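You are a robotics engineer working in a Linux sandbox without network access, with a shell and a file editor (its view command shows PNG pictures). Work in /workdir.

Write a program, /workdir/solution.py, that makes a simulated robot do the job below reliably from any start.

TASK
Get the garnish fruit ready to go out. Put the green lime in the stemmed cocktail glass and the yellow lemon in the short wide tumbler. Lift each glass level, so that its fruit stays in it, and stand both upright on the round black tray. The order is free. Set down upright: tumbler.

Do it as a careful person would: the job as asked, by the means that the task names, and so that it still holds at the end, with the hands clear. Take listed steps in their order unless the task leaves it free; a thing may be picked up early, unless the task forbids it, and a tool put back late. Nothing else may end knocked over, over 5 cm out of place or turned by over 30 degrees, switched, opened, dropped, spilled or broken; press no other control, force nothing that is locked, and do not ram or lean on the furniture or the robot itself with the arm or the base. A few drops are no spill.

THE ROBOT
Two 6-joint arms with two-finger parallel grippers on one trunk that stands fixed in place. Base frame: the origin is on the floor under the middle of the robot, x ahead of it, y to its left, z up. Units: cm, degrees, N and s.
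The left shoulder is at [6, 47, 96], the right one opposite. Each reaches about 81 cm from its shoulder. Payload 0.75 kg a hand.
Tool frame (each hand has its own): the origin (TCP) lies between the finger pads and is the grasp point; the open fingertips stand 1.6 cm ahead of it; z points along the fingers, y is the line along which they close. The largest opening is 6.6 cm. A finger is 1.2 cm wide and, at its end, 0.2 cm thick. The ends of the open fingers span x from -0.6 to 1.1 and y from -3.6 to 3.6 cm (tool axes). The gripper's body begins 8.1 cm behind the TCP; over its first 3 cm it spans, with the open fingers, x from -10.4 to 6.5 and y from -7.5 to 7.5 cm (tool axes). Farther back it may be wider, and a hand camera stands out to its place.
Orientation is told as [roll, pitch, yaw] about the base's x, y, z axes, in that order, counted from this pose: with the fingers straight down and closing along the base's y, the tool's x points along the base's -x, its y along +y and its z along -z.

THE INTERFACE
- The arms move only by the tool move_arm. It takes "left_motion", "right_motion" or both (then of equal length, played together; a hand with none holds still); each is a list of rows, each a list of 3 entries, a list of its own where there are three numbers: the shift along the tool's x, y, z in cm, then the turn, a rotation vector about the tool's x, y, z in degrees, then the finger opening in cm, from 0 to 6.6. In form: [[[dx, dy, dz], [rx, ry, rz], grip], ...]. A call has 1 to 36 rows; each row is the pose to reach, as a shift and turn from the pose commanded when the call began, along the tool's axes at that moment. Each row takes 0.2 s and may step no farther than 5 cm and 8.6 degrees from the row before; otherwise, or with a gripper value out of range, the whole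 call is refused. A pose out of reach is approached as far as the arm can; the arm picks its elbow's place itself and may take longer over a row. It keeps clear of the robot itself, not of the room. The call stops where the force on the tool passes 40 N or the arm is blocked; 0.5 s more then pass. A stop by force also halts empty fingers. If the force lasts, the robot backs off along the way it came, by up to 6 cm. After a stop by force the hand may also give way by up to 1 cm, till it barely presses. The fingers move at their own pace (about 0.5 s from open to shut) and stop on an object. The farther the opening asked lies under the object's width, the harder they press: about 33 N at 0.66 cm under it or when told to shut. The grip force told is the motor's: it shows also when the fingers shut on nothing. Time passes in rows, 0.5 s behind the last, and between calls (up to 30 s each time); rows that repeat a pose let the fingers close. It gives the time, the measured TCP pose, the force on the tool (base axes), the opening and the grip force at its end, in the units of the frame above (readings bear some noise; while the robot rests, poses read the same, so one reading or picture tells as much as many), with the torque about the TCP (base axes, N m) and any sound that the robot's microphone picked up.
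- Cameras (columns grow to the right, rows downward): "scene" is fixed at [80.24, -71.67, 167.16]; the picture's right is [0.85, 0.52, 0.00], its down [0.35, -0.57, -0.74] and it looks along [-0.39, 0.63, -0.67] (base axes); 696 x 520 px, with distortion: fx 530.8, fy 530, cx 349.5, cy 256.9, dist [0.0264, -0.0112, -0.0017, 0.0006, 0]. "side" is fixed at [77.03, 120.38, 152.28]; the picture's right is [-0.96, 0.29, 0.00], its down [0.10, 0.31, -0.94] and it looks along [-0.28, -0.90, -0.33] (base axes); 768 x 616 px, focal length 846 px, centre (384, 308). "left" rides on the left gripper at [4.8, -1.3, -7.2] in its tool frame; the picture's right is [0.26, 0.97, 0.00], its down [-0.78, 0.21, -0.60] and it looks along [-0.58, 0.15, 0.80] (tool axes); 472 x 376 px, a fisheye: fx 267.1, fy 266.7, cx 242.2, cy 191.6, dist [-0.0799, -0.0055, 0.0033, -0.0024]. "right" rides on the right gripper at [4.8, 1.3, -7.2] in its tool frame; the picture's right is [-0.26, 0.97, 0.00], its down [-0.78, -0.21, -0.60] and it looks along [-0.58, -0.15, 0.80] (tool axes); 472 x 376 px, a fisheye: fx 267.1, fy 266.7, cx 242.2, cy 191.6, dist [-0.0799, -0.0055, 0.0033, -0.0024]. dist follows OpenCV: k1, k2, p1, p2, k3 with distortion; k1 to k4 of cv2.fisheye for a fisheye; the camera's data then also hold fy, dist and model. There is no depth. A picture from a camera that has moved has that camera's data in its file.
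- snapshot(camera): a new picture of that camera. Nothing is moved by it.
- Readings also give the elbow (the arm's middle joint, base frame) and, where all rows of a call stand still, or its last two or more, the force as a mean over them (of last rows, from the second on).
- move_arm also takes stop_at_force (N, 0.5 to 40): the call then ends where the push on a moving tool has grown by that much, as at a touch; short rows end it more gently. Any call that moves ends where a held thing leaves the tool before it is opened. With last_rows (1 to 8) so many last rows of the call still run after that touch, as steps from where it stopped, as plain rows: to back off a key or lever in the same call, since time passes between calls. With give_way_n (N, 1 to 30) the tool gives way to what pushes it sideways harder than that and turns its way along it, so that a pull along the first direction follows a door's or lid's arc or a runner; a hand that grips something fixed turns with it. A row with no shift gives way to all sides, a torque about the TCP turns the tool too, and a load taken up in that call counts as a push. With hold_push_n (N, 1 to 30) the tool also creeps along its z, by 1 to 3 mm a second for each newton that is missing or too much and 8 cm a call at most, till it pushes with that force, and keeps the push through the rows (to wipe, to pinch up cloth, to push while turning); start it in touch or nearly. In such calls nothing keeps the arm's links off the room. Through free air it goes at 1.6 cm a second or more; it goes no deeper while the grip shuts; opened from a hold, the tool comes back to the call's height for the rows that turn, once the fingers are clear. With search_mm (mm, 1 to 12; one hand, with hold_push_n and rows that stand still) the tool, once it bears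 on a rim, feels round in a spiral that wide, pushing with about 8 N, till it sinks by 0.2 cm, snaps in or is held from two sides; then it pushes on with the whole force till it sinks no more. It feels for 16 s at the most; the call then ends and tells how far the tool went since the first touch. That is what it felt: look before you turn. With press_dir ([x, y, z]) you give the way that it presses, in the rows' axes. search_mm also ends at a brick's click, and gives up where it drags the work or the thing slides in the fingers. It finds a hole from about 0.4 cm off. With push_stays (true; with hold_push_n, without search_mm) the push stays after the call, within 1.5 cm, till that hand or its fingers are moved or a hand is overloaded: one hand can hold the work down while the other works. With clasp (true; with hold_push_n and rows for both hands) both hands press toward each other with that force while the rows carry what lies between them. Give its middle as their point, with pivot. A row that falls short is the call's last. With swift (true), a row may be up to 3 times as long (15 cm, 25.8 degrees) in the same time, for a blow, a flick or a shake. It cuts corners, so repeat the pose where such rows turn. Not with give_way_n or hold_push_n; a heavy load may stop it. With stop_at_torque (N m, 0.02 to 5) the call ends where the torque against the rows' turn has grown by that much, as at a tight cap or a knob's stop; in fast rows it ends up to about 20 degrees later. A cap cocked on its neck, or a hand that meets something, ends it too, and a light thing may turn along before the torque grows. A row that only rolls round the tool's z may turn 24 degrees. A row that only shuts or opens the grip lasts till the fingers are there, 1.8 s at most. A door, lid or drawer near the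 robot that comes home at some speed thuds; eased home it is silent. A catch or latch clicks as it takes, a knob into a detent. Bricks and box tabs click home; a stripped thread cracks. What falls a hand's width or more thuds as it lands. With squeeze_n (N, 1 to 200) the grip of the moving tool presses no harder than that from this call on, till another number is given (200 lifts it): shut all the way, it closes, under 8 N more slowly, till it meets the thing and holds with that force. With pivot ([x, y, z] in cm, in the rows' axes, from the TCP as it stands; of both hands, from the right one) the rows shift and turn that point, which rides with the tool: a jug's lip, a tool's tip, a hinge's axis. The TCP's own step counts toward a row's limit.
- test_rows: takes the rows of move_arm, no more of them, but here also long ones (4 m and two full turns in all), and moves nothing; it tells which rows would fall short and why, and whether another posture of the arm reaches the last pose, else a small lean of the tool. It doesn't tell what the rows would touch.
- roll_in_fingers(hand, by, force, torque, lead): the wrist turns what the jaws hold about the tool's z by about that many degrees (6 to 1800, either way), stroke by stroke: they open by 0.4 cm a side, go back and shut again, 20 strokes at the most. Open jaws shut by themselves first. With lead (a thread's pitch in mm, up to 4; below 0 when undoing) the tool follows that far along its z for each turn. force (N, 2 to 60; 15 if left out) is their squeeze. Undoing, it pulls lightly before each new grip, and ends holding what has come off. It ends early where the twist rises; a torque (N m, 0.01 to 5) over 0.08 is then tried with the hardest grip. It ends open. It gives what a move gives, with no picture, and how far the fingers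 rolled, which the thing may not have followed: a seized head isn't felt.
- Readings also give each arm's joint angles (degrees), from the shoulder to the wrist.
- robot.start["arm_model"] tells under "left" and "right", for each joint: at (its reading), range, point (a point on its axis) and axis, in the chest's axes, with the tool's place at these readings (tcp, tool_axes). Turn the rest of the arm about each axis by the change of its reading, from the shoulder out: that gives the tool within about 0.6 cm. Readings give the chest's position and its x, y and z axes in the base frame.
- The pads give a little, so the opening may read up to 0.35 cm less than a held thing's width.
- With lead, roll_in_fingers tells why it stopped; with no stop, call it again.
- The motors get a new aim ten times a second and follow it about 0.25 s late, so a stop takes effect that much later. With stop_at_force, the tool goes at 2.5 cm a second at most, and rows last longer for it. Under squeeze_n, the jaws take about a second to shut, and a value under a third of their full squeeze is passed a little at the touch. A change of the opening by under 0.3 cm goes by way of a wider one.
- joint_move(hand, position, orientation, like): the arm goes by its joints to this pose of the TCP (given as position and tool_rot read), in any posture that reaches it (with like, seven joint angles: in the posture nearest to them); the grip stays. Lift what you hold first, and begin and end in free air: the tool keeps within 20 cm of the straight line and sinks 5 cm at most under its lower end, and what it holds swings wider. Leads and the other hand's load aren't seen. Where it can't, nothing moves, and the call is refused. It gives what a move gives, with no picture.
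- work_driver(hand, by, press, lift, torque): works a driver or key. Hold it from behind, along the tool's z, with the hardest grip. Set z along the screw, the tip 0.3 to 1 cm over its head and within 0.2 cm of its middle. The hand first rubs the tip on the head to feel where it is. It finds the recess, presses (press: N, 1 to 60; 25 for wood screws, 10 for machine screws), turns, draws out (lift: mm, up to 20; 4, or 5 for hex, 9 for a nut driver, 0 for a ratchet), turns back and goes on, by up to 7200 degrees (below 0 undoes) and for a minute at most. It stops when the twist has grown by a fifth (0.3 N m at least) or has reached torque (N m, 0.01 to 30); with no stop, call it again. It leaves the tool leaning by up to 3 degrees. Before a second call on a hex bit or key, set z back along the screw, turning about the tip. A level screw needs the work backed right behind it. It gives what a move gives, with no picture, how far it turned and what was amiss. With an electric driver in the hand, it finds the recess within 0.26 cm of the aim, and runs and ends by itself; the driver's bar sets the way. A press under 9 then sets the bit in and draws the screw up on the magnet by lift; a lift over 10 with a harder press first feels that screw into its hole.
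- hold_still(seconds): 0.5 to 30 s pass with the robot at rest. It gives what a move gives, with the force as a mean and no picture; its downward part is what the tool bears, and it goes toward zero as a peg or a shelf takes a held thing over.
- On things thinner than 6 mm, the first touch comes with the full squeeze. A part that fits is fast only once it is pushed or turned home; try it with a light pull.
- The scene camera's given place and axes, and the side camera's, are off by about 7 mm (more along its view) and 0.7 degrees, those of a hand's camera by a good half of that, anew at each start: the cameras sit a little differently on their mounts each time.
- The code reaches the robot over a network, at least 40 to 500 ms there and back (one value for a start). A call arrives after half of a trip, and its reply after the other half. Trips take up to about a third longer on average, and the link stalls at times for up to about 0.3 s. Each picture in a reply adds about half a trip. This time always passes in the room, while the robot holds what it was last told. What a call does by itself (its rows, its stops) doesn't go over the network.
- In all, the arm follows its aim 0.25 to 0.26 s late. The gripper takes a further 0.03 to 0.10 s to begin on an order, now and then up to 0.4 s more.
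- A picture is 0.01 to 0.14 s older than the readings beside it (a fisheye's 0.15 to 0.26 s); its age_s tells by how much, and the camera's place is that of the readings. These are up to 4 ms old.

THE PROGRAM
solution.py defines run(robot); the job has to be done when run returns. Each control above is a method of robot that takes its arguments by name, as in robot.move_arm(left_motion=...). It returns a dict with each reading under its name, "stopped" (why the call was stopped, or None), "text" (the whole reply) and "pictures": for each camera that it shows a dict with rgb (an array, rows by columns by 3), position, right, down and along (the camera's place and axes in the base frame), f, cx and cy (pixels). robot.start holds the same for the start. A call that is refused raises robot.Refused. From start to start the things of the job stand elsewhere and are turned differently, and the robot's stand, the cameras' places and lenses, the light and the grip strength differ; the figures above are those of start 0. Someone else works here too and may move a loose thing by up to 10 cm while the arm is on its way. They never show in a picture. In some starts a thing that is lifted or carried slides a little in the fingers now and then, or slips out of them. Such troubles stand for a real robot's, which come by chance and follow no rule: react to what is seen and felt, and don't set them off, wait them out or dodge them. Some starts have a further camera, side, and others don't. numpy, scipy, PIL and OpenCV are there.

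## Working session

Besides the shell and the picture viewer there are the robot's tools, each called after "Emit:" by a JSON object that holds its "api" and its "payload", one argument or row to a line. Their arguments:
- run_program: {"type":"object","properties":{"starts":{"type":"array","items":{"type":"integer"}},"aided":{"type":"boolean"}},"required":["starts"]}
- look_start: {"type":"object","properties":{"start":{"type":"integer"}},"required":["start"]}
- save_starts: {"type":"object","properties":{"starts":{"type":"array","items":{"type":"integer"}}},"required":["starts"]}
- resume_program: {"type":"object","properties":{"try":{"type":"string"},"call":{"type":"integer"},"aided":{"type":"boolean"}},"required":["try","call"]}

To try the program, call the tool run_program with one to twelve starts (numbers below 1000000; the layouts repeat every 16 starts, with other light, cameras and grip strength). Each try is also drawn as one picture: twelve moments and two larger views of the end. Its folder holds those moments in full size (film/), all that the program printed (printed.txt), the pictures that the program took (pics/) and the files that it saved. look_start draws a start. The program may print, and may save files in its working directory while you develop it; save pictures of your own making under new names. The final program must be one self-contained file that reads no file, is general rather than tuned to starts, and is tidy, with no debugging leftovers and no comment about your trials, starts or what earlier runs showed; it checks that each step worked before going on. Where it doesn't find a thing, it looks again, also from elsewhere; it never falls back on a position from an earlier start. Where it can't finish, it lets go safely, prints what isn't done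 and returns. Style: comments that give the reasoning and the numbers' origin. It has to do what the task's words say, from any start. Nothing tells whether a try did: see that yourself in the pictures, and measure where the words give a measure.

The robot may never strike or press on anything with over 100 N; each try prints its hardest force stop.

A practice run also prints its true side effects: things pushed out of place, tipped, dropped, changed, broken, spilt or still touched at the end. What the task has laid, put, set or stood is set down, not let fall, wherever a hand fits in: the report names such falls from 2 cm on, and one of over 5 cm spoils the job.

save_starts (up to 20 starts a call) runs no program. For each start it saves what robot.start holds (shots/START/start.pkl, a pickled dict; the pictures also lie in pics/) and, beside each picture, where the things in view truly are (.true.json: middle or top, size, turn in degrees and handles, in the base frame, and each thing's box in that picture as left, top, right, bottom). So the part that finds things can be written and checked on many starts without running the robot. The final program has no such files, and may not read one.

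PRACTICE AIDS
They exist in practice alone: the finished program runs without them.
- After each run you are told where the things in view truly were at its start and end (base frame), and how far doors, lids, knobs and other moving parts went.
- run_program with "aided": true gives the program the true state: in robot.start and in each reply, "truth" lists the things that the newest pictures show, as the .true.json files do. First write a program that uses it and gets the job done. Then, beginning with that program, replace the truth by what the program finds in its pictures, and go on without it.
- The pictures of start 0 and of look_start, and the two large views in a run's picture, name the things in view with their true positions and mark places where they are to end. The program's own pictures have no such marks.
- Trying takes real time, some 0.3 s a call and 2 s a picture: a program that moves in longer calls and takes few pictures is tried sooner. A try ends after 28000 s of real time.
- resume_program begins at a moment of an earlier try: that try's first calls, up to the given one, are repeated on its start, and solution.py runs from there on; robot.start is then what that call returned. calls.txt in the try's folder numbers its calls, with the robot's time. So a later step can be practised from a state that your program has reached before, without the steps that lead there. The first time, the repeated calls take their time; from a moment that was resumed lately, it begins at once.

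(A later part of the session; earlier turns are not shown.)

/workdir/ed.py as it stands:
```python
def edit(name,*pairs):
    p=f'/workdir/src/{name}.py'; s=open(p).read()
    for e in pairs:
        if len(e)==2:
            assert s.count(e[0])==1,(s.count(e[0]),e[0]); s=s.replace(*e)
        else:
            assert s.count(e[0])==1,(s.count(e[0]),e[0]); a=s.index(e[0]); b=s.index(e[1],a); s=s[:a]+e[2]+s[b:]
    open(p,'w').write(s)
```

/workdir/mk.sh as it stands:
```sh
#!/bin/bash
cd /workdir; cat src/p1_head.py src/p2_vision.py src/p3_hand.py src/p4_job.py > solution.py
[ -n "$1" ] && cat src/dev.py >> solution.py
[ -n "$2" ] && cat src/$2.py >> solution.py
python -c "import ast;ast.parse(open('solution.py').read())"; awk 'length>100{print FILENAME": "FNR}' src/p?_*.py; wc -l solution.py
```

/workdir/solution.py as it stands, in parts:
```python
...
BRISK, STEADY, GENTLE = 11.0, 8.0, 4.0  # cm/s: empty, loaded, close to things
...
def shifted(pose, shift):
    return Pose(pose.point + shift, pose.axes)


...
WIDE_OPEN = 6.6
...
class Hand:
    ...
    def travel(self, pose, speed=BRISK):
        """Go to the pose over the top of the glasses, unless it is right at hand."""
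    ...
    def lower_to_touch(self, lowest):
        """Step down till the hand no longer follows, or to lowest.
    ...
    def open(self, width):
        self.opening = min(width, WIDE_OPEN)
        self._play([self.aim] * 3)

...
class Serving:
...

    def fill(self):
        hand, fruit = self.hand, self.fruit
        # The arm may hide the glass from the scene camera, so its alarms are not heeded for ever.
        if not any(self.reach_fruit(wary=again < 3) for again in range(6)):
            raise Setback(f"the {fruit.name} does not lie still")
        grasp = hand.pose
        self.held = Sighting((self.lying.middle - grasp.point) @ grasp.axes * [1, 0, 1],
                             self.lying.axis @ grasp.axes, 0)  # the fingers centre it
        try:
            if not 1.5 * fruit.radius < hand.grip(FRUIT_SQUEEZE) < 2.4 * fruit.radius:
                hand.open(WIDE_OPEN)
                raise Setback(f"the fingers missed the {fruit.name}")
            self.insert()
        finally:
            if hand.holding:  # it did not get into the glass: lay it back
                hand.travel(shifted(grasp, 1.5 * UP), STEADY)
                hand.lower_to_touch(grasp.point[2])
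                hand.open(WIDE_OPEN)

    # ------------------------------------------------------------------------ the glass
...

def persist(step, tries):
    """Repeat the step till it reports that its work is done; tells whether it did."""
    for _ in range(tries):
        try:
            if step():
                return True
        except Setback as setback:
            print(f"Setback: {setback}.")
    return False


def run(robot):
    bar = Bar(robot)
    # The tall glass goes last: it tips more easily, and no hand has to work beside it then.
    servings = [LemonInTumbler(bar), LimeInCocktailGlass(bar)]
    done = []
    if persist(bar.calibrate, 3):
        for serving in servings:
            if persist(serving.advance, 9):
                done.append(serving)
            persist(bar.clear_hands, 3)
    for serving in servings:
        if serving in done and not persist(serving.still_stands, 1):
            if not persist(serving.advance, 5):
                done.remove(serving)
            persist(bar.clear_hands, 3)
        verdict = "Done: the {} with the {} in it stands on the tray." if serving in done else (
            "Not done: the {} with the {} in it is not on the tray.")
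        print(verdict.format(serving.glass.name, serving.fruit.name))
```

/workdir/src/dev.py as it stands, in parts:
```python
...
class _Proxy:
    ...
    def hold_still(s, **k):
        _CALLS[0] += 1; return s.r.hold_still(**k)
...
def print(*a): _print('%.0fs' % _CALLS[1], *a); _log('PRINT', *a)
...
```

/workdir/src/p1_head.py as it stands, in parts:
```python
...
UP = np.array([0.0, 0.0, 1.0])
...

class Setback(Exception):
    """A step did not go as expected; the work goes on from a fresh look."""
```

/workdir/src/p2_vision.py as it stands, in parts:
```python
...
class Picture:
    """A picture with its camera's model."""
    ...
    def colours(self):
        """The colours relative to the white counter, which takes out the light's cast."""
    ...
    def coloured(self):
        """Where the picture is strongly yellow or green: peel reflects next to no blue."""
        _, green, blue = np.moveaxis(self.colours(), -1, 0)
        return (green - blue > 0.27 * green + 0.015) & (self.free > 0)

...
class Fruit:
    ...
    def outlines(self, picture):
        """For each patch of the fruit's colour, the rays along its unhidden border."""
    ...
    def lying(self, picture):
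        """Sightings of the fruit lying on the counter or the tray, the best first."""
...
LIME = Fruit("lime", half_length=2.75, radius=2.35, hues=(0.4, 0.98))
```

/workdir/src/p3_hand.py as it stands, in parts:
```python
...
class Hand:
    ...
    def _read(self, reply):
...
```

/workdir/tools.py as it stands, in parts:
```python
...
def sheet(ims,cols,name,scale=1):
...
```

```bash
cd /workdir && python - <<'E'
from ed import edit
edit('p4_job',
("""            if hand.holding:  # it did not get into the glass: lay it back
                hand.travel(shifted(grasp, 1.5 * UP), STEADY)
                hand.lower_to_touch(grasp.point[2])
                hand.open(WIDE_OPEN)
""","""            persist(lambda: self.lay_back(grasp), 3)
"""),
("""    def fill(self):
        hand, fruit = self.hand, self.fruit
""","""    def lay_back(self, grasp):
        \"\"\"If the fruit is still in the fingers, lay it down where it was picked up.\"\"\"
        if self.hand.holding:
            self.hand.travel(shifted(grasp, 1.5 * UP), STEADY)
            self.hand.lower_to_touch(grasp.point[2])
            self.hand.open(WIDE_OPEN)
        return True

    def fill(self):
        \"\"\"Pick the fruit up and put it in the glass.\"\"\"
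        hand, fruit = self.hand, self.fruit
"""),
('def persist(step, tries):','def run(robot):',''))
s=open('src/p1_head.py').read().rstrip('\n')+'''


def persist(step, tries):
    """Repeat the step till it reports that its work is done; tells whether it did."""
    for _ in range(tries):
        try:
            if step():
                return True
        except Setback as setback:
            print(f"Setback: {setback}.")
    return False

'''
s=s.replace('''

class Setback(Exception):''','''

# ---------------------------------------------------------------------------- setbacks


class Setback(Exception):''')
open('src/p1_head.py','w').write(s)
E
./mk.sh; sed -n 72,105p solution.py; tail -35 solution.py; cp solution.py old/final_v1.py
```

```text
1433 solution.py
    ticks = np.arange(-radius, radius + step / 2, step)
    return middle + np.stack(np.meshgrid(ticks, ticks, [0.0], indexing="ij"), -1)[:, :, 0]


def circle(radius, z, count):
    angles = np.arange(count) * 2 * np.pi / count
    return np.c_[radius * np.cos(angles), radius * np.sin(angles), np.full(count, z)]


# ---------------------------------------------------------------------------- setbacks


class Setback(Exception):
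    """A step did not go as expected; the work goes on from a fresh look."""


def persist(step, tries):
    """Repeat the step till it reports that its work is done; tells whether it did."""
    for _ in range(tries):
        try:
            if step():
                return True
        except Setback as setback:
            print(f"Setback: {setback}.")
    return False

# ---------------------------------------------------------------------------- pictures


def sample(image, u, v):
    return cv2.remap(image, u.astype(np.float32), v.astype(np.float32), cv2.INTER_LINEAR)


def blurred(image, sigma):

    def slant(self, axes):
        """By how much the lemon is off the vertical."""
        return np.degrees(np.arccos(min(1, abs(axes[2] @ self.held.axis))))


class LimeInCocktailGlass(Serving):
    fruit, glass = LIME, COCKTAIL_GLASS
    grip_behind, pick_tilts = 0.0, (0, 15, -15, 30, -30)
    release = (COCKTAIL_GLASS.seat + 1.6, COCKTAIL_GLASS.seat + 0.4)
    let_go = 1.8

    def slant(self, axes):
        """By how much the fingers are off the vertical: the steeper, the deeper they fit in."""
        return np.degrees(np.arccos(-axes[2, 2]))


def run(robot):
    bar = Bar(robot)
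    # The tall glass goes last: it tips more easily, and no hand has to work beside it then.
    servings = [LemonInTumbler(bar), LimeInCocktailGlass(bar)]
    done = []
    if persist(bar.calibrate, 3):
        for serving in servings:
            if persist(serving.advance, 9):
                done.append(serving)
            persist(bar.clear_hands, 3)
    for serving in servings:
        if serving in done and not persist(serving.still_stands, 1):
            if not persist(serving.advance, 5):
                done.remove(serving)
            persist(bar.clear_hands, 3)
        verdict = "Done: the {} with the {} in it stands on the tray." if serving in done else (
            "Not done: the {} with the {} in it is not on the tray.")
        print(verdict.format(serving.glass.name, serving.fruit.name))
```

Emit:
{"api": "run_program", "payload": {
  "starts": [1000,1001,1002,1003,1004,1005,1006,1007,1008,1013]
}}

```text
start 1000: the program ran to its end; ended at 274 s after 199 calls; force stops 0; side effects: none; picture: runs/023_start1000/film.png
truly, at the start (base frame, cm): lime middle [39.3, -26.4, 92.3], turned 177.0 degrees; cocktail glass middle [50.1, -29.3, 97.0], turned 74.0 degrees; lemon middle [29.5, 38.3, 92.8], turned 13.0 degrees; tumbler middle [48.9, 32.5, 94.6], turned 141.0 degrees; round tray middle [37.3, 1.3, 91.2], turned -84.0 degrees; sponge middle [32.0, -61.0, 91.6]; plastic cup middle [35.0, 71.0, 94.4], turned -90.0 degrees; plastic cup middle [46.0, 71.0, 94.4], turned 10.0 degrees; lane two send button middle [57.1, 40.2, 90.2], slid to -0.0 (shut 0.0, open 0.2); plastic cup middle [31.0, 81.0, 94.4], turned 60.0 degrees; lane six send button middle [61.3, -52.7, 90.2], slid to -0.0 (shut 0.0, open 0.2); plastic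 cup middle [42.0, 80.0, 94.4], turned -40.0 degrees; lane five send button middle [57.9, -29.4, 90.2], slid to -0.0 (shut 0.0, open 0.2); lane one send button middle [60.0, 63.7, 90.2], slid to -0.0 (shut 0.0, open 0.2); coaster middle [35.0, -82.0, 91.5], turned -76.0 degrees; coaster middle [35.0, -82.0, 90.9], turned -83.0 degrees
truly, at the end (base frame, cm): lime middle [34.9, -5.8, 102.1], turned 70.0 degrees; cocktail glass middle [34.6, -6.3, 97.4], turned 106.0 degrees; lemon middle [33.8, 8.5, 95.8], turned 116.0 degrees; tumbler middle [33.9, 9.0, 95.0], turned 100.0 degrees; round tray middle [37.3, 1.3, 91.2], turned -84.0 degrees; sponge middle [32.0, -61.0, 91.6]; plastic cup middle [46.0, 71.0, 94.4], turned 10.0 degrees; lane two send button middle [57.1, 40.2, 90.2], slid to -0.0 (shut 0.0, open 0.2); lane six send button middle [61.3, -52.7, 90.2], slid to -0.0 (shut 0.0, open 0.2); lane five send button middle [57.9, -29.4, 90.2], slid to -0.0 (shut 0.0, open 0.2); coaster middle [35.0, -82.0, 91.5], turned -76.0 degrees; coaster middle [35.0, -82.0, 90.9], turned -83.0 degrees; coaster middle [35.0, -82.0, 90.3], turned -90.0 degrees
truly, parts that move: lane two send button slides from 0 (shut) to 2 (open) mm: -0 at the start, -0 to -0 on the way, -0 at the end; lane six send button slides from 0 (shut) to 2 (open) mm: -0 at the start, -0 to -0 on the way, -0 at the end; lane five send button slides from 0 (shut) to 2 (open) mm: -0 at the start, -0 to -0 on the way, -0 at the end; lane one send button slides from 0 (shut) to 2 (open) mm: -0 at the start, -0 to -0 on the way, -0 at the end; lane three send button slides from 0 (shut) to 2 (open) mm: -0 at the start, -0 to -0 on the way, -0 at the end; lane four send button slides from 0 (shut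) to 2 (open) mm: -0 at the start, -0 to -0 on the way, -0 at the end
Done: the tumbler with the lemon in it stands on the tray.
Done: the cocktail glass with the lime in it stands on the tray.

start 1001: the program ran to its end; ended at 257 s after 187 calls; force stops 0; side effects: none; picture: runs/023_start1001/film.png
truly, at the start (base frame, cm): lime middle [32.5, -37.8, 92.3], turned -108.0 degrees; cocktail glass middle [45.5, -34.0, 97.0], turned 162.0 degrees; lemon middle [44.8, 25.9, 92.8], turned 82.0 degrees; tumbler middle [56.7, 27.1, 94.6], turned -89.0 degrees; round tray middle [46.0, 0.0, 91.3], turned -90.0 degrees; plastic cup middle [40.0, 66.0, 94.4], turned -90.0 degrees; sponge middle [37.0, -66.0, 91.6]; plastic cup middle [51.0, 66.0, 94.4], turned 10.0 degrees; plastic cup middle [36.0, 76.0, 94.4], turned 60.0 degrees; plastic cup middle [47.0, 75.0, 94.4], turned -40.0 degrees; lane two send button middle [62.1, 35.2, 90.2], slid to -0.0 (shut 0.0, open 0.2); lane five send button middle [62.9, -34.4, 90.2], slid to -0.0 (shut 0.0, open 0.2); lane one send button middle [65.0, 58.7, 90.2], slid to -0.0 (shut 0.0, open 0.2)
truly, at the end (base frame, cm): lime middle [41.6, -8.6, 102.1], turned -141.0 degrees; cocktail glass middle [41.9, -8.9, 97.4], turned -170.0 degrees; lemon middle [41.8, 6.6, 94.6], turned 112.0 degrees; tumbler middle [41.9, 6.6, 95.0], turned -111.0 degrees; round tray middle [46.0, 0.0, 91.3], turned -90.0 degrees; plastic cup middle [40.0, 66.0, 94.4], turned -90.0 degrees; sponge middle [37.0, -66.0, 91.6]; plastic cup middle [51.0, 66.0, 94.4], turned 10.0 degrees; plastic cup middle [36.0, 76.0, 94.4], turned 60.0 degrees; plastic cup middle [47.0, 75.0, 94.4], turned -40.0 degrees; lane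 two send button middle [62.1, 35.2, 90.2], slid to -0.0 (shut 0.0, open 0.2); lane five send button middle [62.9, -34.4, 90.2], slid to -0.0 (shut 0.0, open 0.2)
truly, parts that move: lane two send button slides from 0 (shut) to 2 (open) mm: -0 at the start, -0 to -0 on the way, -0 at the end; lane five send button slides from 0 (shut) to 2 (open) mm: -0 at the start, -0 to -0 on the way, -0 at the end; lane one send button slides from 0 (shut) to 2 (open) mm: -0 at the start, -0 to -0 on the way, -0 at the end; lane three send button slides from 0 (shut) to 2 (open) mm: -0 at the start, -0 to -0 on the way, -0 at the end; lane four send button slides from 0 (shut) to 2 (open) mm: -0 at the start, -0 to -0 on the way, -0 at the end; lane six send button slides from 0 (shut) to 2 (open) mm: -0 at the start, -0 to -0 on the way, -0 at the end
Done: the tumbler with the lemon in it stands on the tray.
Done: the cocktail glass with the lime in it stands on the tray.

start 1002: the program ran to its end; ended at 226 s after 191 calls; force stops 0; side effects: none; picture: runs/023_start1002/film.png
truly, at the start (base frame, cm): lime middle [45.0, -27.3, 92.3], turned 132.0 degrees; cocktail glass middle [60.8, -35.6, 97.0], turned 58.0 degrees; lemon middle [44.9, 24.4, 92.8], turned 109.0 degrees; tumbler middle [61.5, 26.7, 94.6], turned -158.0 degrees; round tray middle [56.0, 0.0, 91.3], turned -90.0 degrees; sponge middle [47.0, -66.0, 91.6]; plastic cup middle [50.0, 66.0, 94.4], turned -90.0 degrees; plastic cup middle [46.0, 76.0, 94.4], turned 60.0 degrees; plastic cup middle [61.0, 66.0, 94.4], turned 10.0 degrees; plastic cup middle [57.0, 75.0, 94.4], turned -40.0 degrees
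truly, at the end (base frame, cm): lime middle [53.6, -7.9, 102.2], turned 49.0 degrees; cocktail glass middle [52.8, -8.3, 97.4], turned 89.0 degrees; lemon middle [51.2, 7.1, 94.8], turned 155.0 degrees; tumbler middle [51.2, 6.8, 95.0], turned 180.0 degrees; round tray middle [56.0, 0.0, 91.3], turned -90.0 degrees; sponge middle [47.0, -66.0, 91.6]; plastic cup middle [50.0, 66.0, 94.4], turned -90.0 degrees; plastic cup middle [46.0, 76.0, 94.4], turned 60.0 degrees; plastic cup middle [61.0, 66.0, 94.4], turned 10.0 degrees; plastic cup middle [57.0, 75.0, 94.4], turned -40.0 degrees
truly, parts that move: lane two send button slides from 0 (shut) to 2 (open) mm: -0 at the start, -0 to -0 on the way, -0 at the end; lane three send button slides from 0 (shut) to 2 (open) mm: -0 at the start, -0 to -0 on the way, -0 at the end; lane five send button slides from 0 (shut) to 2 (open) mm: -0 at the start, -0 to -0 on the way, -0 at the end; lane four send button slides from 0 (shut) to 2 (open) mm: -0 at the start, -0 to -0 on the way, -0 at the end; lane one send button slides from 0 (shut) to 2 (open) mm: -0 at the start, -0 to -0 on the way, -0 at the end; lane six send button slides from 0 (shut) to 2 (open) mm: -0 at the start, -0 to -0 on the way, -0 at the end
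Done: the tumbler with the lemon in it stands on the tray.
Done: the cocktail glass with the lime in it stands on the tray.

start 1003: the program ran to its end; ended at 237 s after 191 calls; force stops 0; side effects: none; picture: runs/023_start1003/film.png
truly, at the start (base frame, cm): lime middle [30.4, -27.4, 92.3], turned -24.0 degrees; cocktail glass middle [47.8, -36.1, 97.0], turned 17.0 degrees; lemon middle [32.8, 33.7, 92.8], turned -37.0 degrees; tumbler middle [48.0, 33.3, 94.6], turned 160.0 degrees; round tray middle [46.0, 0.0, 91.3], turned -90.0 degrees; plastic cup middle [40.0, 66.0, 94.4], turned -90.0 degrees; sponge middle [37.0, -66.0, 91.6]; plastic cup middle [51.0, 66.0, 94.4], turned 10.0 degrees; plastic cup middle [36.0, 76.0, 94.4], turned 60.0 degrees; plastic cup middle [47.0, 75.0, 94.4], turned -40.0 degrees; lane two send button middle [62.1, 35.2, 90.2], slid to -0.0 (shut 0.0, open 0.2); lane five send button middle [62.9, -34.4, 90.2], slid to -0.0 (shut 0.0, open 0.2); lane one send button middle [65.0, 58.7, 90.2], slid to -0.0 (shut 0.0, open 0.2)
truly, at the end (base frame, cm): lime middle [42.6, -8.5, 102.0], turned 52.0 degrees; cocktail glass middle [42.5, -8.6, 97.4], turned 48.0 degrees; lemon middle [42.1, 7.4, 95.6], turned -33.0 degrees; tumbler middle [42.6, 7.0, 95.0], turned 124.0 degrees; round tray middle [46.0, 0.0, 91.3], turned -90.0 degrees; plastic cup middle [40.0, 66.0, 94.4], turned -90.0 degrees; sponge middle [37.0, -66.0, 91.6]; plastic cup middle [51.0, 66.0, 94.4], turned 10.0 degrees; lane two send button middle [62.1, 35.2, 90.2], slid to -0.0 (shut 0.0, open 0.2); lane five send button middle [62.9, -34.4, 90.2], slid to -0.0 (shut 0.0, open 0.2)
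truly, parts that move: lane two send button slides from 0 (shut) to 2 (open) mm: -0 at the start, -0 to -0 on the way, -0 at the end; lane five send button slides from 0 (shut) to 2 (open) mm: -0 at the start, -0 to -0 on the way, -0 at the end; lane one send button slides from 0 (shut) to 2 (open) mm: -0 at the start, -0 to -0 on the way, -0 at the end; lane three send button slides from 0 (shut) to 2 (open) mm: -0 at the start, -0 to -0 on the way, -0 at the end; lane four send button slides from 0 (shut) to 2 (open) mm: -0 at the start, -0 to -0 on the way, -0 at the end; lane six send button slides from 0 (shut) to 2 (open) mm: -0 at the start, -0 to -0 on the way, -0 at the end
Done: the tumbler with the lemon in it stands on the tray.
Done: the cocktail glass with the lime in it stands on the tray.

start 1004: the program ran to its end; ended at 214 s after 186 calls; force stops 0; side effects: none; picture: runs/023_start1004/film.png
truly, at the start (base frame, cm): lime middle [33.3, -18.3, 92.3], turned 75.0 degrees; cocktail glass middle [49.5, -31.7, 97.0], turned 61.0 degrees; lemon middle [28.2, 39.7, 92.8], turned 66.0 degrees; tumbler middle [50.7, 31.3, 94.6], turned 142.0 degrees; round tray middle [41.0, 5.0, 91.3], turned -90.0 degrees; sponge middle [32.0, -61.0, 91.6]; plastic cup middle [35.0, 71.0, 94.4], turned -90.0 degrees; plastic cup middle [46.0, 71.0, 94.4], turned 10.0 degrees; lane two send button middle [57.1, 40.2, 90.2], slid to -0.0 (shut 0.0, open 0.2); plastic cup middle [31.0, 81.0, 94.4], turned 60.0 degrees; lane six send button middle [61.3, -52.7, 90.2], slid to -0.0 (shut 0.0, open 0.2); plastic cup middle [42.0, 80.0, 94.4], turned -40.0 degrees; lane five send button middle [57.9, -29.4, 90.2], slid to -0.0 (shut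 0.0, open 0.2); coaster middle [35.0, -82.0, 91.5], turned -76.0 degrees; lane one send button middle [60.0, 63.7, 90.2], slid to -0.0 (shut 0.0, open 0.2); coaster middle [35.0, -82.0, 90.9], turned -83.0 degrees
truly, at the end (base frame, cm): lime middle [37.9, -3.5, 102.0], turned 72.0 degrees; cocktail glass middle [37.6, -3.5, 97.4], turned 101.0 degrees; lemon middle [37.1, 12.1, 94.7], turned 110.0 degrees; tumbler middle [37.1, 12.1, 95.0], turned 119.0 degrees; round tray middle [41.0, 5.0, 91.3], turned -90.0 degrees; sponge middle [32.0, -61.0, 91.6]; plastic cup middle [35.0, 71.0, 94.4], turned -90.0 degrees; plastic cup middle [46.0, 71.0, 94.4], turned 10.0 degrees; lane two send button middle [57.1, 40.2, 90.2], slid to -0.0 (shut 0.0, open 0.2); lane six send button middle [61.3, -52.7, 90.2], slid to -0.0 (shut 0.0, open 0.2); plastic cup middle [31.0, 81.0, 94.4], turned 60.0 degrees; plastic cup middle [42.0, 80.0, 94.4], turned -40.0 degrees; lane five send button middle [57.9, -29.4, 90.2], slid to -0.0 (shut 0.0, open 0.2); coaster middle [35.0, -82.0, 91.5], turned -76.0 degrees; coaster middle [35.0, -82.0, 90.9], turned -83.0 degrees; lane one send button middle [60.0, 63.7, 90.2], slid to -0.0 (shut 0.0, open 0.2)
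truly, parts that move: lane two send button slides from 0 (shut) to 2 (open) mm: -0 at the start, -0 to -0 on the way, -0 at the end; lane six send button slides from 0 (shut) to 2 (open) mm: -0 at the start, -0 to -0 on the way, -0 at the end; lane five send button slides from 0 (shut) to 2 (open) mm: -0 at the start, -0 to -0 on the way, -0 at the end; lane one send button slides from 0 (shut) to 2 (open) mm: -0 at the start, -0 to -0 on the way, -0 at the end; lane three send button slides from 0 (shut) to 2 (open) mm: -0 at the start, -0 to -0 on the way, -0 at the end; lane four send button slides from 0 (shut) to 2 (open) mm: -0 at the start, -0 to -0 on the way, -0 at the end
Done: the tumbler with the lemon in it stands on the tray.
Done: the cocktail glass with the lime in it stands on the tray.

start 1005: the program ran to its end; ended at 245 s after 197 calls; force stops 0; side effects: none; picture: runs/023_start1005/film.png
truly, at the start (base frame, cm): lime middle [46.0, -23.1, 92.3], turned -29.0 degrees; cocktail glass middle [60.3, -29.2, 97.0], turned -157.0 degrees; lemon middle [45.3, 33.5, 92.8], turned -39.0 degrees; tumbler middle [60.1, 37.2, 94.6], turned -167.0 degrees; round tray middle [51.0, 5.0, 91.3], turned -90.0 degrees; sponge middle [42.0, -61.0, 91.6]; plastic cup middle [45.0, 71.0, 94.4], turned -90.0 degrees; plastic cup middle [56.0, 71.0, 94.4], turned 10.0 degrees; plastic cup middle [41.0, 81.0, 94.4], turned 60.0 degrees
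truly, at the end (base frame, cm): lime middle [48.3, -2.7, 102.2], turned -135.0 degrees; cocktail glass middle [47.7, -3.1, 97.4], turned -128.0 degrees; lemon middle [46.1, 13.2, 95.5], turned -98.0 degrees; tumbler middle [46.4, 12.6, 95.0], turned 166.0 degrees; round tray middle [51.0, 5.0, 91.3], turned -90.0 degrees; sponge middle [42.0, -61.0, 91.6]; plastic cup middle [45.0, 71.0, 94.4], turned -90.0 degrees; plastic cup middle [56.0, 71.0, 94.4], turned 10.0 degrees; plastic cup middle [41.0, 81.0, 94.4], turned 60.0 degrees
truly, parts that move: lane two send button slides from 0 (shut) to 2 (open) mm: -0 at the start, -0 to -0 on the way, -0 at the end; lane three send button slides from 0 (shut) to 2 (open) mm: -0 at the start, -0 to -0 on the way, -0 at the end; lane five send button slides from 0 (shut) to 2 (open) mm: -0 at the start, -0 to -0 on the way, -0 at the end; lane four send button slides from 0 (shut) to 2 (open) mm: -0 at the start, -0 to -0 on the way, -0 at the end; lane one send button slides from 0 (shut) to 2 (open) mm: -0 at the start, -0 to -0 on the way, -0 at the end; lane six send button slides from 0 (shut) to 2 (open) mm: -0 at the start, -0 to -0 on the way, -0 at the end
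Done: the tumbler with the lemon in it stands on the tray.
Done: the cocktail glass with the lime in it stands on the tray.

start 1006: the program ran to its end; ended at 334 s after 247 calls; force stops 0; side effects: none; picture: runs/023_start1006/film.png
truly, at the start (base frame, cm): lime middle [37.8, -32.2, 92.3], turned 0.0 degrees; cocktail glass middle [56.0, -31.7, 97.0], turned 159.0 degrees; lemon middle [39.1, 22.8, 92.8], turned -115.0 degrees; tumbler middle [51.6, 20.8, 94.6], turned 176.0 degrees; round tray middle [46.0, -5.0, 91.3], turned -90.0 degrees; plastic cup middle [40.0, 61.0, 94.4], turned -90.0 degrees; plastic cup middle [36.0, 71.0, 94.4], turned 60.0 degrees; plastic cup middle [51.0, 61.0, 94.4], turned 10.0 degrees; sponge middle [37.0, -71.0, 91.6]; plastic cup middle [47.0, 70.0, 94.4], turned -40.0 degrees; lane five send button middle [62.9, -39.4, 90.2], slid to -0.0 (shut 0.0, open 0.2); tall glass middle [40.0, 84.0, 97.5], turned -90.0 degrees; lane one send button middle [65.0, 53.7, 90.2], slid to -0.0 (shut 0.0, open 0.2); lane two send button middle [62.1, 30.2, 90.2], slid to -0.0 (shut 0.0, open 0.2)
truly, at the end (base frame, cm): lime middle [43.3, -13.3, 102.1], turned -122.0 degrees; cocktail glass middle [43.3, -13.2, 97.4], turned 175.0 degrees; lemon middle [51.3, 14.7, 92.9], turned -2.0 degrees; tumbler middle [51.6, 20.9, 94.6], turned 176.0 degrees; round tray middle [46.0, -5.0, 91.3], turned -90.0 degrees; plastic cup middle [40.0, 61.0, 94.4], turned -90.0 degrees; plastic cup middle [36.0, 71.0, 94.4], turned 60.0 degrees; plastic cup middle [51.0, 61.0, 94.4], turned 10.0 degrees; sponge middle [37.0, -71.0, 91.6]; plastic cup middle [47.0, 70.0, 94.4], turned -40.0 degrees; lane five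 send button middle [62.9, -39.4, 90.2], slid to -0.0 (shut 0.0, open 0.2); tall glass middle [40.0, 84.0, 97.5], turned -90.0 degrees; lane one send button middle [65.0, 53.7, 90.2], slid to -0.0 (shut 0.0, open 0.2); lane two send button middle [62.1, 30.2, 90.2], slid to -0.0 (shut 0.0, open 0.2)
truly, parts that move: lane five send button slides from 0 (shut) to 2 (open) mm: -0 at the start, -0 to -0 on the way, -0 at the end; lane one send button slides from 0 (shut) to 2 (open) mm: -0 at the start, -0 to -0 on the way, -0 at the end; lane two send button slides from 0 (shut) to 2 (open) mm: -0 at the start, -0 to -0 on the way, -0 at the end; lane three send button slides from 0 (shut) to 2 (open) mm: -0 at the start, -0 to -0 on the way, -0 at the end; lane four send button slides from 0 (shut) to 2 (open) mm: -0 at the start, -0 to -0 on the way, -0 at the end; lane six send button slides from 0 (shut) to 2 (open) mm: -0 at the start, -0 to -0 on the way, -0 at the end
Setback: stopped in row 9 (left hand): the held thing left the tool; the commanded pose is now the measured one.
Setback: the left hand finds no way to get there.
Setback: the left hand finds no way to get there.
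Setback: the left hand finds no way to get there.
Setback: the left hand finds no way to get there.
Setback: the left hand finds no way to get there.
Setback: the left hand finds no way to get there.
Setback: the left hand finds no way to get there.
Setback: the left hand finds no way to get there.
Setback: the fingers missed the lime.
Setback: stopped in row 6 (right hand): the held thing left the tool; the commanded pose is now the measured one.
Not done: the tumbler with the lemon in it is not on the tray.
Done: the cocktail glass with the lime in it stands on the tray.

start 1007: the program ran to its end; ended at 273 s after 187 calls; force stops 0; side effects: none; picture: runs/023_start1007/film.png
truly, at the start (base frame, cm): lime middle [33.3, -28.8, 92.3], turned -10.0 degrees; cocktail glass middle [55.2, -24.6, 97.0], turned 70.0 degrees; lemon middle [37.5, 29.8, 92.8], turned 96.0 degrees; tumbler middle [53.3, 38.9, 94.6], turned -35.0 degrees; round tray middle [46.0, 5.0, 91.3], turned -90.0 degrees; sponge middle [37.0, -61.0, 91.6]; plastic cup middle [40.0, 71.0, 94.4], turned -90.0 degrees; plastic cup middle [51.0, 71.0, 94.4], turned 10.0 degrees; plastic cup middle [36.0, 81.0, 94.4], turned 60.0 degrees; lane two send button middle [62.1, 40.2, 90.2], slid to -0.0 (shut 0.0, open 0.2); plastic cup middle [47.0, 80.0, 94.4], turned -40.0 degrees; coaster middle [40.0, -82.0, 91.5], turned -76.0 degrees; coaster middle [40.0, -82.0, 90.9], turned -83.0 degrees; coaster middle [40.0, -82.0, 90.3], turned -90.0 degrees; lane six send button middle [66.3, -52.7, 90.2], slid to -0.0 (shut 0.0, open 0.2)
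truly, at the end (base frame, cm): lime middle [43.6, -4.8, 102.0], turned 64.0 degrees; cocktail glass middle [43.4, -4.9, 97.4], turned 99.0 degrees; lemon middle [42.3, 12.7, 94.7], turned 152.0 degrees; tumbler middle [42.3, 12.6, 95.0], turned -72.0 degrees; round tray middle [46.0, 5.0, 91.3], turned -90.0 degrees; sponge middle [37.0, -61.0, 91.6]; plastic cup middle [40.0, 71.0, 94.4], turned -90.0 degrees; plastic cup middle [51.0, 71.0, 94.4], turned 10.0 degrees; plastic cup middle [36.0, 81.0, 94.4], turned 60.0 degrees; lane two send button middle [62.1, 40.2, 90.2], slid to -0.0 (shut 0.0, open 0.2); plastic cup middle [47.0, 80.0, 94.4], turned -40.0 degrees; coaster middle [40.0, -82.0, 91.5], turned -76.0 degrees; coaster middle [40.0, -82.0, 90.9], turned -83.0 degrees; coaster middle [40.0, -82.0, 90.3], turned -90.0 degrees; lane six send button middle [66.3, -52.7, 90.2], slid to -0.0 (shut 0.0, open 0.2)
truly, parts that move: lane two send button slides from 0 (shut) to 2 (open) mm: -0 at the start, -0 to -0 on the way, -0 at the end; lane six send button slides from 0 (shut) to 2 (open) mm: -0 at the start, -0 to -0 on the way, -0 at the end; lane three send button slides from 0 (shut) to 2 (open) mm: -0 at the start, -0 to -0 on the way, -0 at the end; lane one send button slides from 0 (shut) to 2 (open) mm: -0 at the start, -0 to -0 on the way, -0 at the end; lane five send button slides from 0 (shut) to 2 (open) mm: -0 at the start, -0 to -0 on the way, -0 at the end; lane four send button slides from 0 (shut) to 2 (open) mm: -0 at the start, -0 to -0 on the way, -0 at the end
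Done: the tumbler with the lemon in it stands on the tray.
Done: the cocktail glass with the lime in it stands on the tray.

start 1008: the program ran to its end; ended at 237 s after 205 calls; force stops 0; side effects: none; picture: runs/023_start1008/film.png
truly, at the start (base frame, cm): lime middle [48.1, -21.9, 92.3], turned 10.0 degrees; cocktail glass middle [64.2, -32.6, 97.0], turned 32.0 degrees; lemon middle [53.8, 31.3, 92.8], turned -168.0 degrees; tumbler middle [66.7, 25.4, 94.6], turned 123.0 degrees; round tray middle [56.0, 0.0, 91.3], turned -90.0 degrees; plastic cup middle [50.0, 66.0, 94.4], turned -90.0 degrees; sponge middle [47.0, -66.0, 91.6]; plastic cup middle [46.0, 76.0, 94.4], turned 60.0 degrees; plastic cup middle [61.0, 66.0, 94.4], turned 10.0 degrees; plastic cup middle [57.0, 75.0, 94.4], turned -40.0 degrees
truly, at the end (base frame, cm): lime middle [53.3, -8.3, 102.3], turned 44.0 degrees; cocktail glass middle [52.5, -9.0, 97.4], turned 61.0 degrees; lemon middle [51.5, 7.8, 94.7], turned 136.0 degrees; tumbler middle [51.5, 7.8, 95.0], turned 107.0 degrees; round tray middle [56.0, 0.0, 91.3], turned -90.0 degrees; sponge middle [47.0, -66.0, 91.6]; plastic cup middle [50.0, 66.0, 94.4], turned -90.0 degrees; plastic cup middle [46.0, 76.0, 94.4], turned 60.0 degrees; plastic cup middle [61.0, 66.0, 94.4], turned 10.0 degrees; plastic cup middle [57.0, 75.0, 94.4], turned -40.0 degrees
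truly, parts that move: lane two send button slides from 0 (shut) to 2 (open) mm: -0 at the start, -0 to -0 on the way, -0 at the end; lane three send button slides from 0 (shut) to 2 (open) mm: -0 at the start, -0 to -0 on the way, -0 at the end; lane five send button slides from 0 (shut) to 2 (open) mm: -0 at the start, -0 to -0 on the way, -0 at the end; lane four send button slides from 0 (shut) to 2 (open) mm: -0 at the start, -0 to -0 on the way, -0 at the end; lane one send button slides from 0 (shut) to 2 (open) mm: -0 at the start, -0 to -0 on the way, -0 at the end; lane six send button slides from 0 (shut) to 2 (open) mm: -0 at the start, -0 to -0 on the way, -0 at the end
Setback: the finger does not get past the lemon.
Done: the tumbler with the lemon in it stands on the tray.
Done: the cocktail glass with the lime in it stands on the tray.

start 1013: the program ran to its end; ended at 273 s after 205 calls; force stops 0; side effects: none; picture: runs/023_start1013/film.png
truly, at the start (base frame, cm): lime middle [46.5, -37.4, 92.3], turned 6.0 degrees; cocktail glass middle [58.0, -34.9, 97.0], turned -58.0 degrees; lemon middle [52.5, 33.9, 92.8], turned 69.0 degrees; tumbler middle [66.2, 35.1, 94.7], turned 10.0 degrees; round tray middle [51.3, 1.0, 91.2], turned -26.0 degrees; plastic cup middle [50.0, 66.0, 94.4], turned -90.0 degrees; sponge middle [47.0, -66.0, 91.6]; plastic cup middle [46.0, 76.0, 94.4], turned 60.0 degrees; plastic cup middle [61.0, 66.0, 94.4], turned 10.0 degrees; plastic cup middle [57.0, 75.0, 94.4], turned -40.0 degrees
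truly, at the end (base frame, cm): lime middle [48.9, -6.2, 102.0], turned 58.0 degrees; cocktail glass middle [48.7, -6.2, 97.4], turned -24.0 degrees; lemon middle [47.9, 7.8, 95.4], turned -118.0 degrees; tumbler middle [47.8, 7.5, 95.0], turned -17.0 degrees; round tray middle [51.3, 1.0, 91.2], turned -26.0 degrees; sponge middle [47.0, -66.0, 91.6]; plastic cup middle [50.0, 66.0, 94.4], turned -90.0 degrees; plastic cup middle [46.0, 76.0, 94.4], turned 60.0 degrees; plastic cup middle [61.0, 66.0, 94.4], turned 10.0 degrees; plastic cup middle [57.0, 75.0, 94.4], turned -40.0 degrees
truly, parts that move: lane two send button slides from 0 (shut) to 2 (open) mm: -0 at the start, -0 to -0 on the way, -0 at the end; lane three send button slides from 0 (shut) to 2 (open) mm: -0 at the start, -0 to -0 on the way, -0 at the end; lane five send button slides from 0 (shut) to 2 (open) mm: -0 at the start, -0 to -0 on the way, -0 at the end; lane four send button slides from 0 (shut) to 2 (open) mm: -0 at the start, -0 to -0 on the way, -0 at the end; lane one send button slides from 0 (shut) to 2 (open) mm: -0 at the start, -0 to -0 on the way, -0 at the end; shaker lid turns from 0 (shut) to 100 (open) degrees: 100 at the start, 100 to 100 on the way, 100 at the end; lane six send button slides from 0 (shut) to 2 (open) mm: -0 at the start, -0 to -0 on the way, -0 at the end
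Done: the tumbler with the lemon in it stands on the tray.
Done: the cocktail glass with the lime in it stands on the tray.
```

View /workdir/runs/023_start1006/film.png

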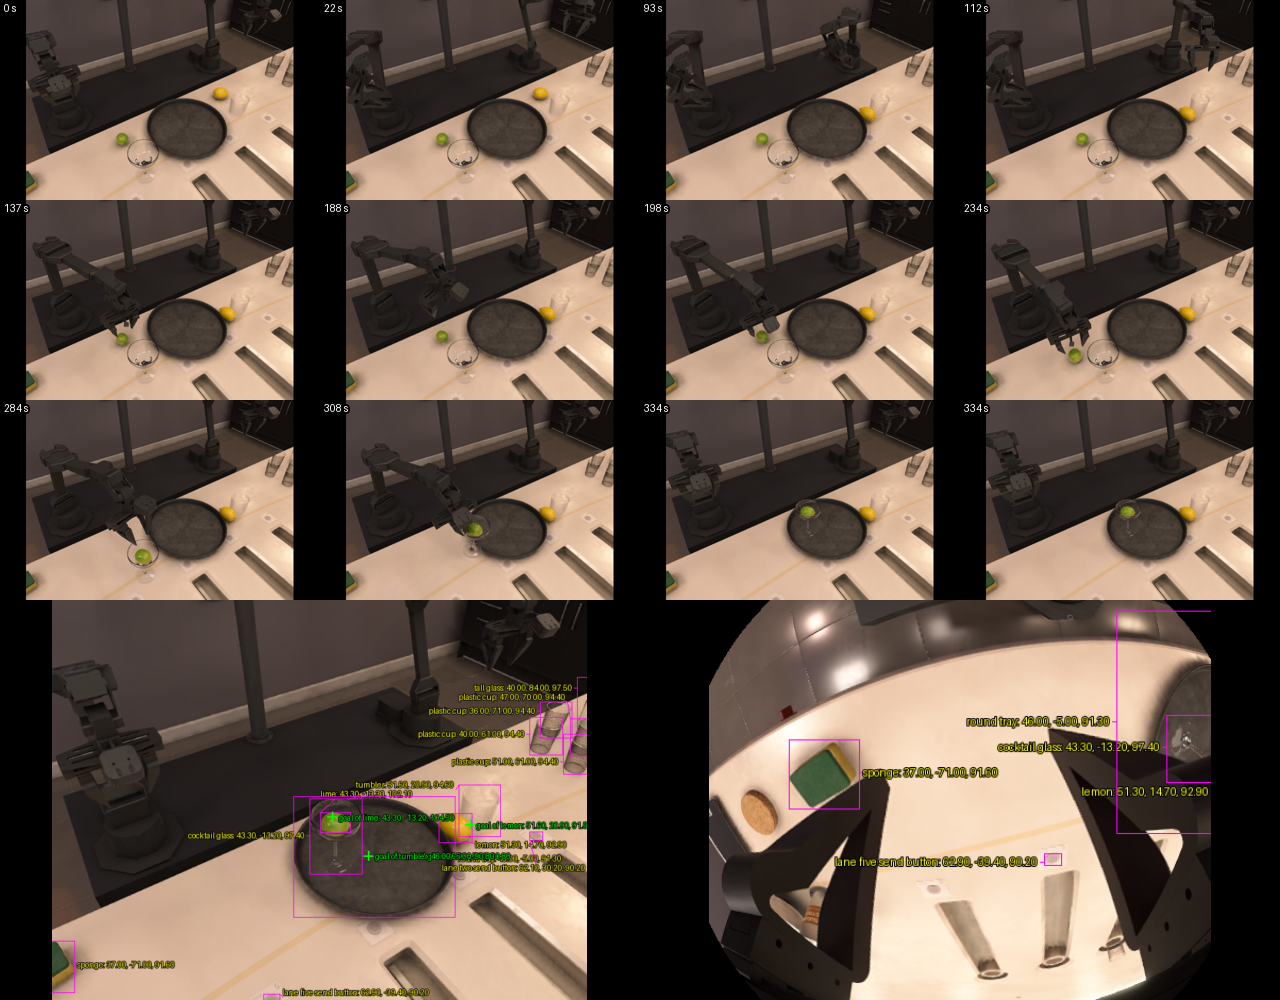

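```bash
cd /workdir && ls runs/023_start1006 runs/023_start1006/pics | tr '\n' ' ' | cut -c1-2200; echo; sed -n 30,45p runs/023_start1006/calls.txt | cut -c1-200; grep -n -i -E "stopped|left the" runs/023_start1006/calls.txt | cut -c1-200
```

```text
runs/023_start1006: calls.txt film film.png pics printed.txt solution.py  runs/023_start1006/pics: 000_left.json 000_left.png 000_right.json 000_right.png 000_scene.json 000_scene.png 000_side.json 000_side.png 001_scene.json 001_scene.png 003_left.json 003_left.png 006_left.json 006_left.png 008_left.json 008_left.png 011_right.json 011_right.png 013_right.json 013_right.png 016_right.json 016_right.png 017_scene.json 017_scene.png 018_scene.json 018_scene.png 019_side.json 019_side.png 020_scene.json 020_scene.png 021_scene.json 021_scene.png 022_scene.json 022_scene.png 024_left.json 024_left.png 028_left.json 028_left.png 030_left.json 030_left.png 031_scene.json 031_scene.png 033_left.json 033_left.png 034_scene.json 034_scene.png 036_left.json 036_left.png 037_scene.json 037_scene.png 045_left.json 045_left.png 059_scene.json 059_scene.png 063_left.json 063_left.png 067_left.json 067_left.png 068_scene.json 068_scene.png 072_left.json 072_left.png 073_scene.json 073_scene.png 075_left.json 075_left.png 076_scene.json 076_scene.png 078_left.json 078_left.png 079_scene.json 079_scene.png 081_left.json 081_left.png 082_scene.json 082_scene.png 084_left.json 084_left.png 085_scene.json 085_scene.png 087_left.json 087_left.png 088_scene.json 088_scene.png 090_left.json 090_left.png 092_scene.json 092_scene.png 093_scene.json 093_scene.png 094_scene.json 094_scene.png 096_right.json 096_right.png 101_right.json 101_right.png 102_scene.json 102_scene.png 103_scene.json 103_scene.png 105_right.json 105_right.png 106_scene.json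 106_scene.png 107_scene.json 107_scene.png 109_right.json 109_right.png 110_scene.json 110_scene.png 111_scene.json 111_scene.png 117_scene.json 117_scene.png 122_right.json 122_right.png 127_right.json 127_right.png 128_scene.json 128_scene.png 129_scene.json 129_scene.png 131_right.json 131_right.png 132_scene.json 132_scene.png 133_scene.json 133_scene.png 135_right.json 135_right.png 136_scene.json 136_scene.png 142_right.json 142_right.png 146_right.json 146_right.png 147_scene.json 147_scene.png 149_right.json 149_right.png 150_scene.json 150_scene.png 152_right.json 152_right.png 153_scene.json 153_scene.png 154_scene.json 154_scene.p

30 40.5 s snapshot
31 42.0 s move_arm
32 42.1 s snapshot
33 42.3 s snapshot
34 43.8 s move_arm
35 46.0 s move_arm
36 49.5 s move_arm
37 55.5 s move_arm
38 56.7 s move_arm
39 56.8 s snapshot
40 59.4 s move_arm
41 60.4 s hold_still
42 67.4 s move_arm
43 70.2 s move_arm
44 71.2 s move_arm
45 72.2 s move_arm
```

```bash
cd /workdir && cat runs/023_start1006/pics/101_right.json | head -c 700; cat > t21.py <<'E'
from dv import *
import json,sys
def load(f):
    d=json.load(open(f[:-4]+'.json')); d=d.get('camera',d) if isinstance(d.get('camera'),dict) else d; d['rgb']=cv2.imread(f)[:,:,::-1]; return Picture(d)
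if __name__=='__main__':
    ims=[]
    for n in ('101_right','105_right','109_right','127_right','131_right','135_right','152_right','045_left'):
        p=load(f'runs/023_start1006/pics/{n}.png'); c=p.colours(); hue=c[...,0]/(c[...,1]+1e-3); m=p.coloured()
        print(n,'coloured',m.sum(),'hue',np.percentile(hue[m],[10,50,90]),len(LIME.outlines(p)),[(s.middle,round(s.misfit,3)) for s in LIME.lying(p)])
        ims+=[p.rgb.astype(np.uint8),(np.dstack([m,m&(hue<1.13),m&(hue<.98)])*255).astype(np.uint8)]
    sheet(ims,4,'v/a.png',.7)
E
python t21.py
```

```text
{"position": [45.14, -31.69, 114.28], "right": [-0.1301, -0.9894, 0.0653], "down": [-0.802, 0.1437, 0.5798], "along": [-0.583, 0.0231, -0.8121], "f": 267.1, "cx": 242.2, "cy": 191.6, "fy": 266.7, "dist": [-0.0799, -0.0055, 0.0033, -0.0024], "model": "fisheye", "age_s": 0.238}101_right coloured 2448 hue [0.72 0.78 0.84] 1 [(array([ 38.51, -32.75,  91.53]), np.float64(0.016))]
105_right coloured 4828 hue [0.73 0.8  0.87] 1 [(array([ 38.16, -32.47,  91.59]), np.float64(0.014))]
109_right coloured 7033 hue [0.73 0.8  0.88] 1 [(array([ 38.04, -32.27,  91.48]), np.float64(0.015))]
127_right coloured 2465 hue [0.73 0.78 0.86] 1 [(array([ 37.25, -32.25,  91.56]), np.float64(0.016))]
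131_right coloured 4743 hue [0.72 0.78 0.86] 1 [(array([ 36.96, -31.99,  91.53]), np.float64(0.014))]
135_right coloured 6737 hue [0.72 0.78 0.86] 1 [(array([ 36.81, -31.78,  91.41]), np.float64(0.012))]
152_right coloured 8542 hue [0.74 0.79 0.88] 1 [(array([ 37.16, -31.8 ,  91.91]), np.float64(0.019))]
045_left coloured 23352 hue [1.13 1.26 1.3 ] 0 []
```

View /workdir/v/a.png

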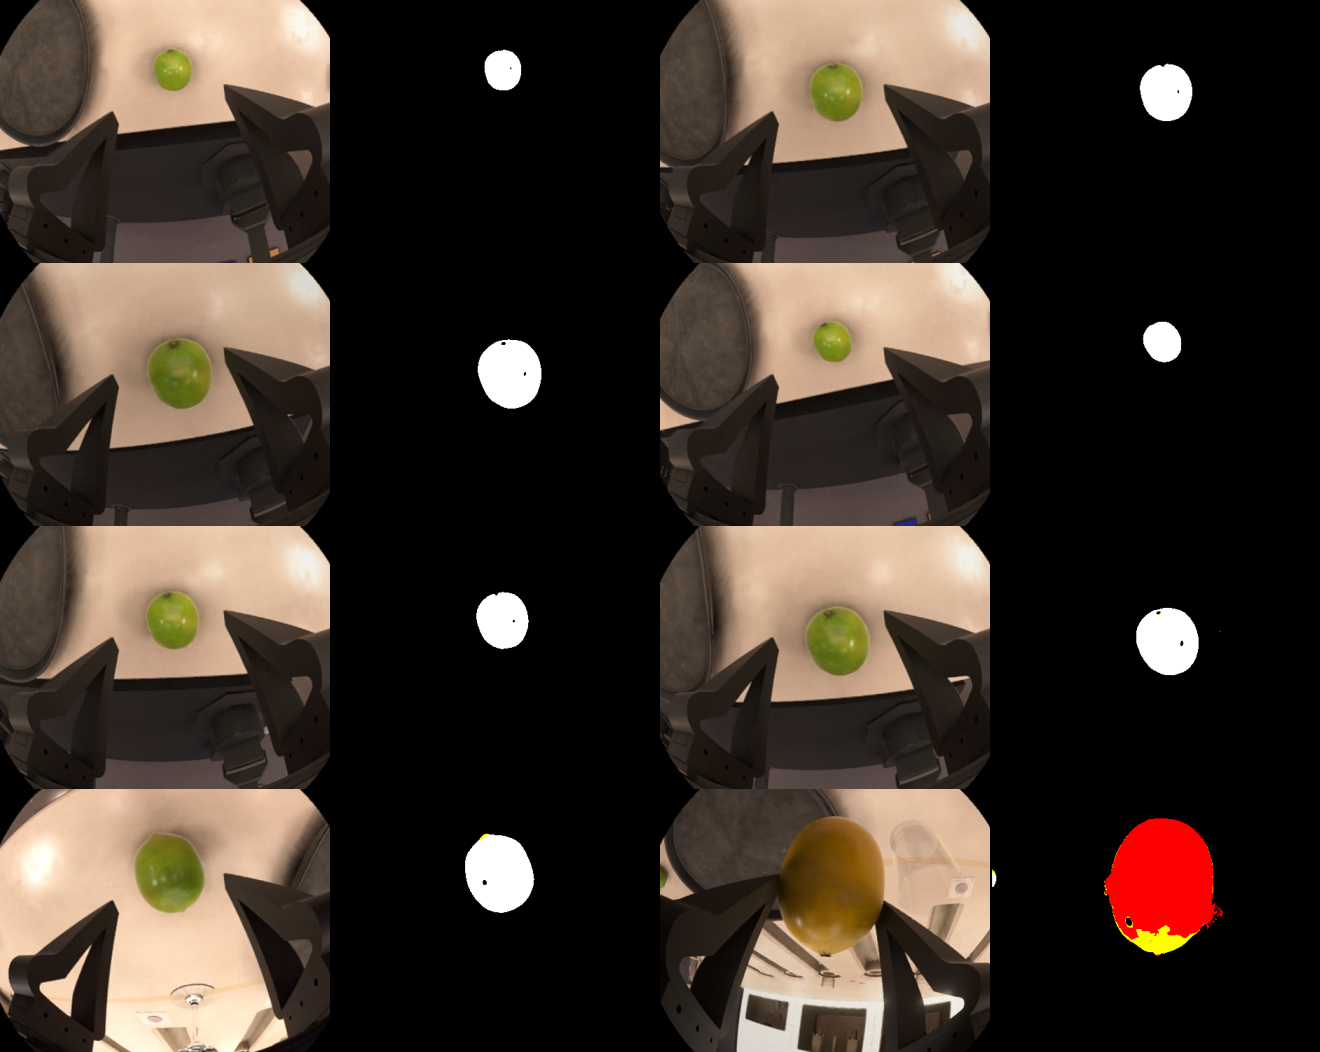

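```bash
cd /workdir && python - <<'E'
from ed import edit
edit('p3_hand',("""        if reply["stopped"] or "out of reach" in reply["text"]:
""","""        if "left the tool" in (reply["stopped"] or ""):
            self.opening = np.clip(self.width, 0, WIDE_OPEN)  # the emptied fingers are halted
        if reply["stopped"] or "out of reach" in reply["text"]:
"""),("""            self._read(self.robot.hold_still(seconds=0.5))  # emptied fingers have shut by then
""",""))
E
./mk.sh dev; grep -h -E "hand (lime|lemon) err" runs/022*/log.txt runs/021*/log.txt | grep -E "rise [0-9]/0" | python -c "
import sys,re,numpy as np
R={}
for l in sys.stdin:
    m=re.search(r'hand (\w+) err \[([^]]*)\]',l); R.setdefault(m[1],[]).append([float(x) for x in m[2].split()])
for k,v in R.items(): print(k,len(v),np.percentile(v,[0,10,50,90,100],axis=0).round(2).T)
"
```

```text
1512 solution.py
lemon 52 [[-0.48 -0.4  -0.02  0.52  0.72]
 [-1.23 -0.88  0.07  0.82  1.37]
 [-0.84 -0.59 -0.02  0.58  0.7 ]]
lime 54 [[-0.62 -0.29 -0.04  0.4   0.5 ]
 [-0.68 -0.55  0.01  0.48  0.79]
 [-0.28 -0.08  0.19  0.47  0.64]]
```

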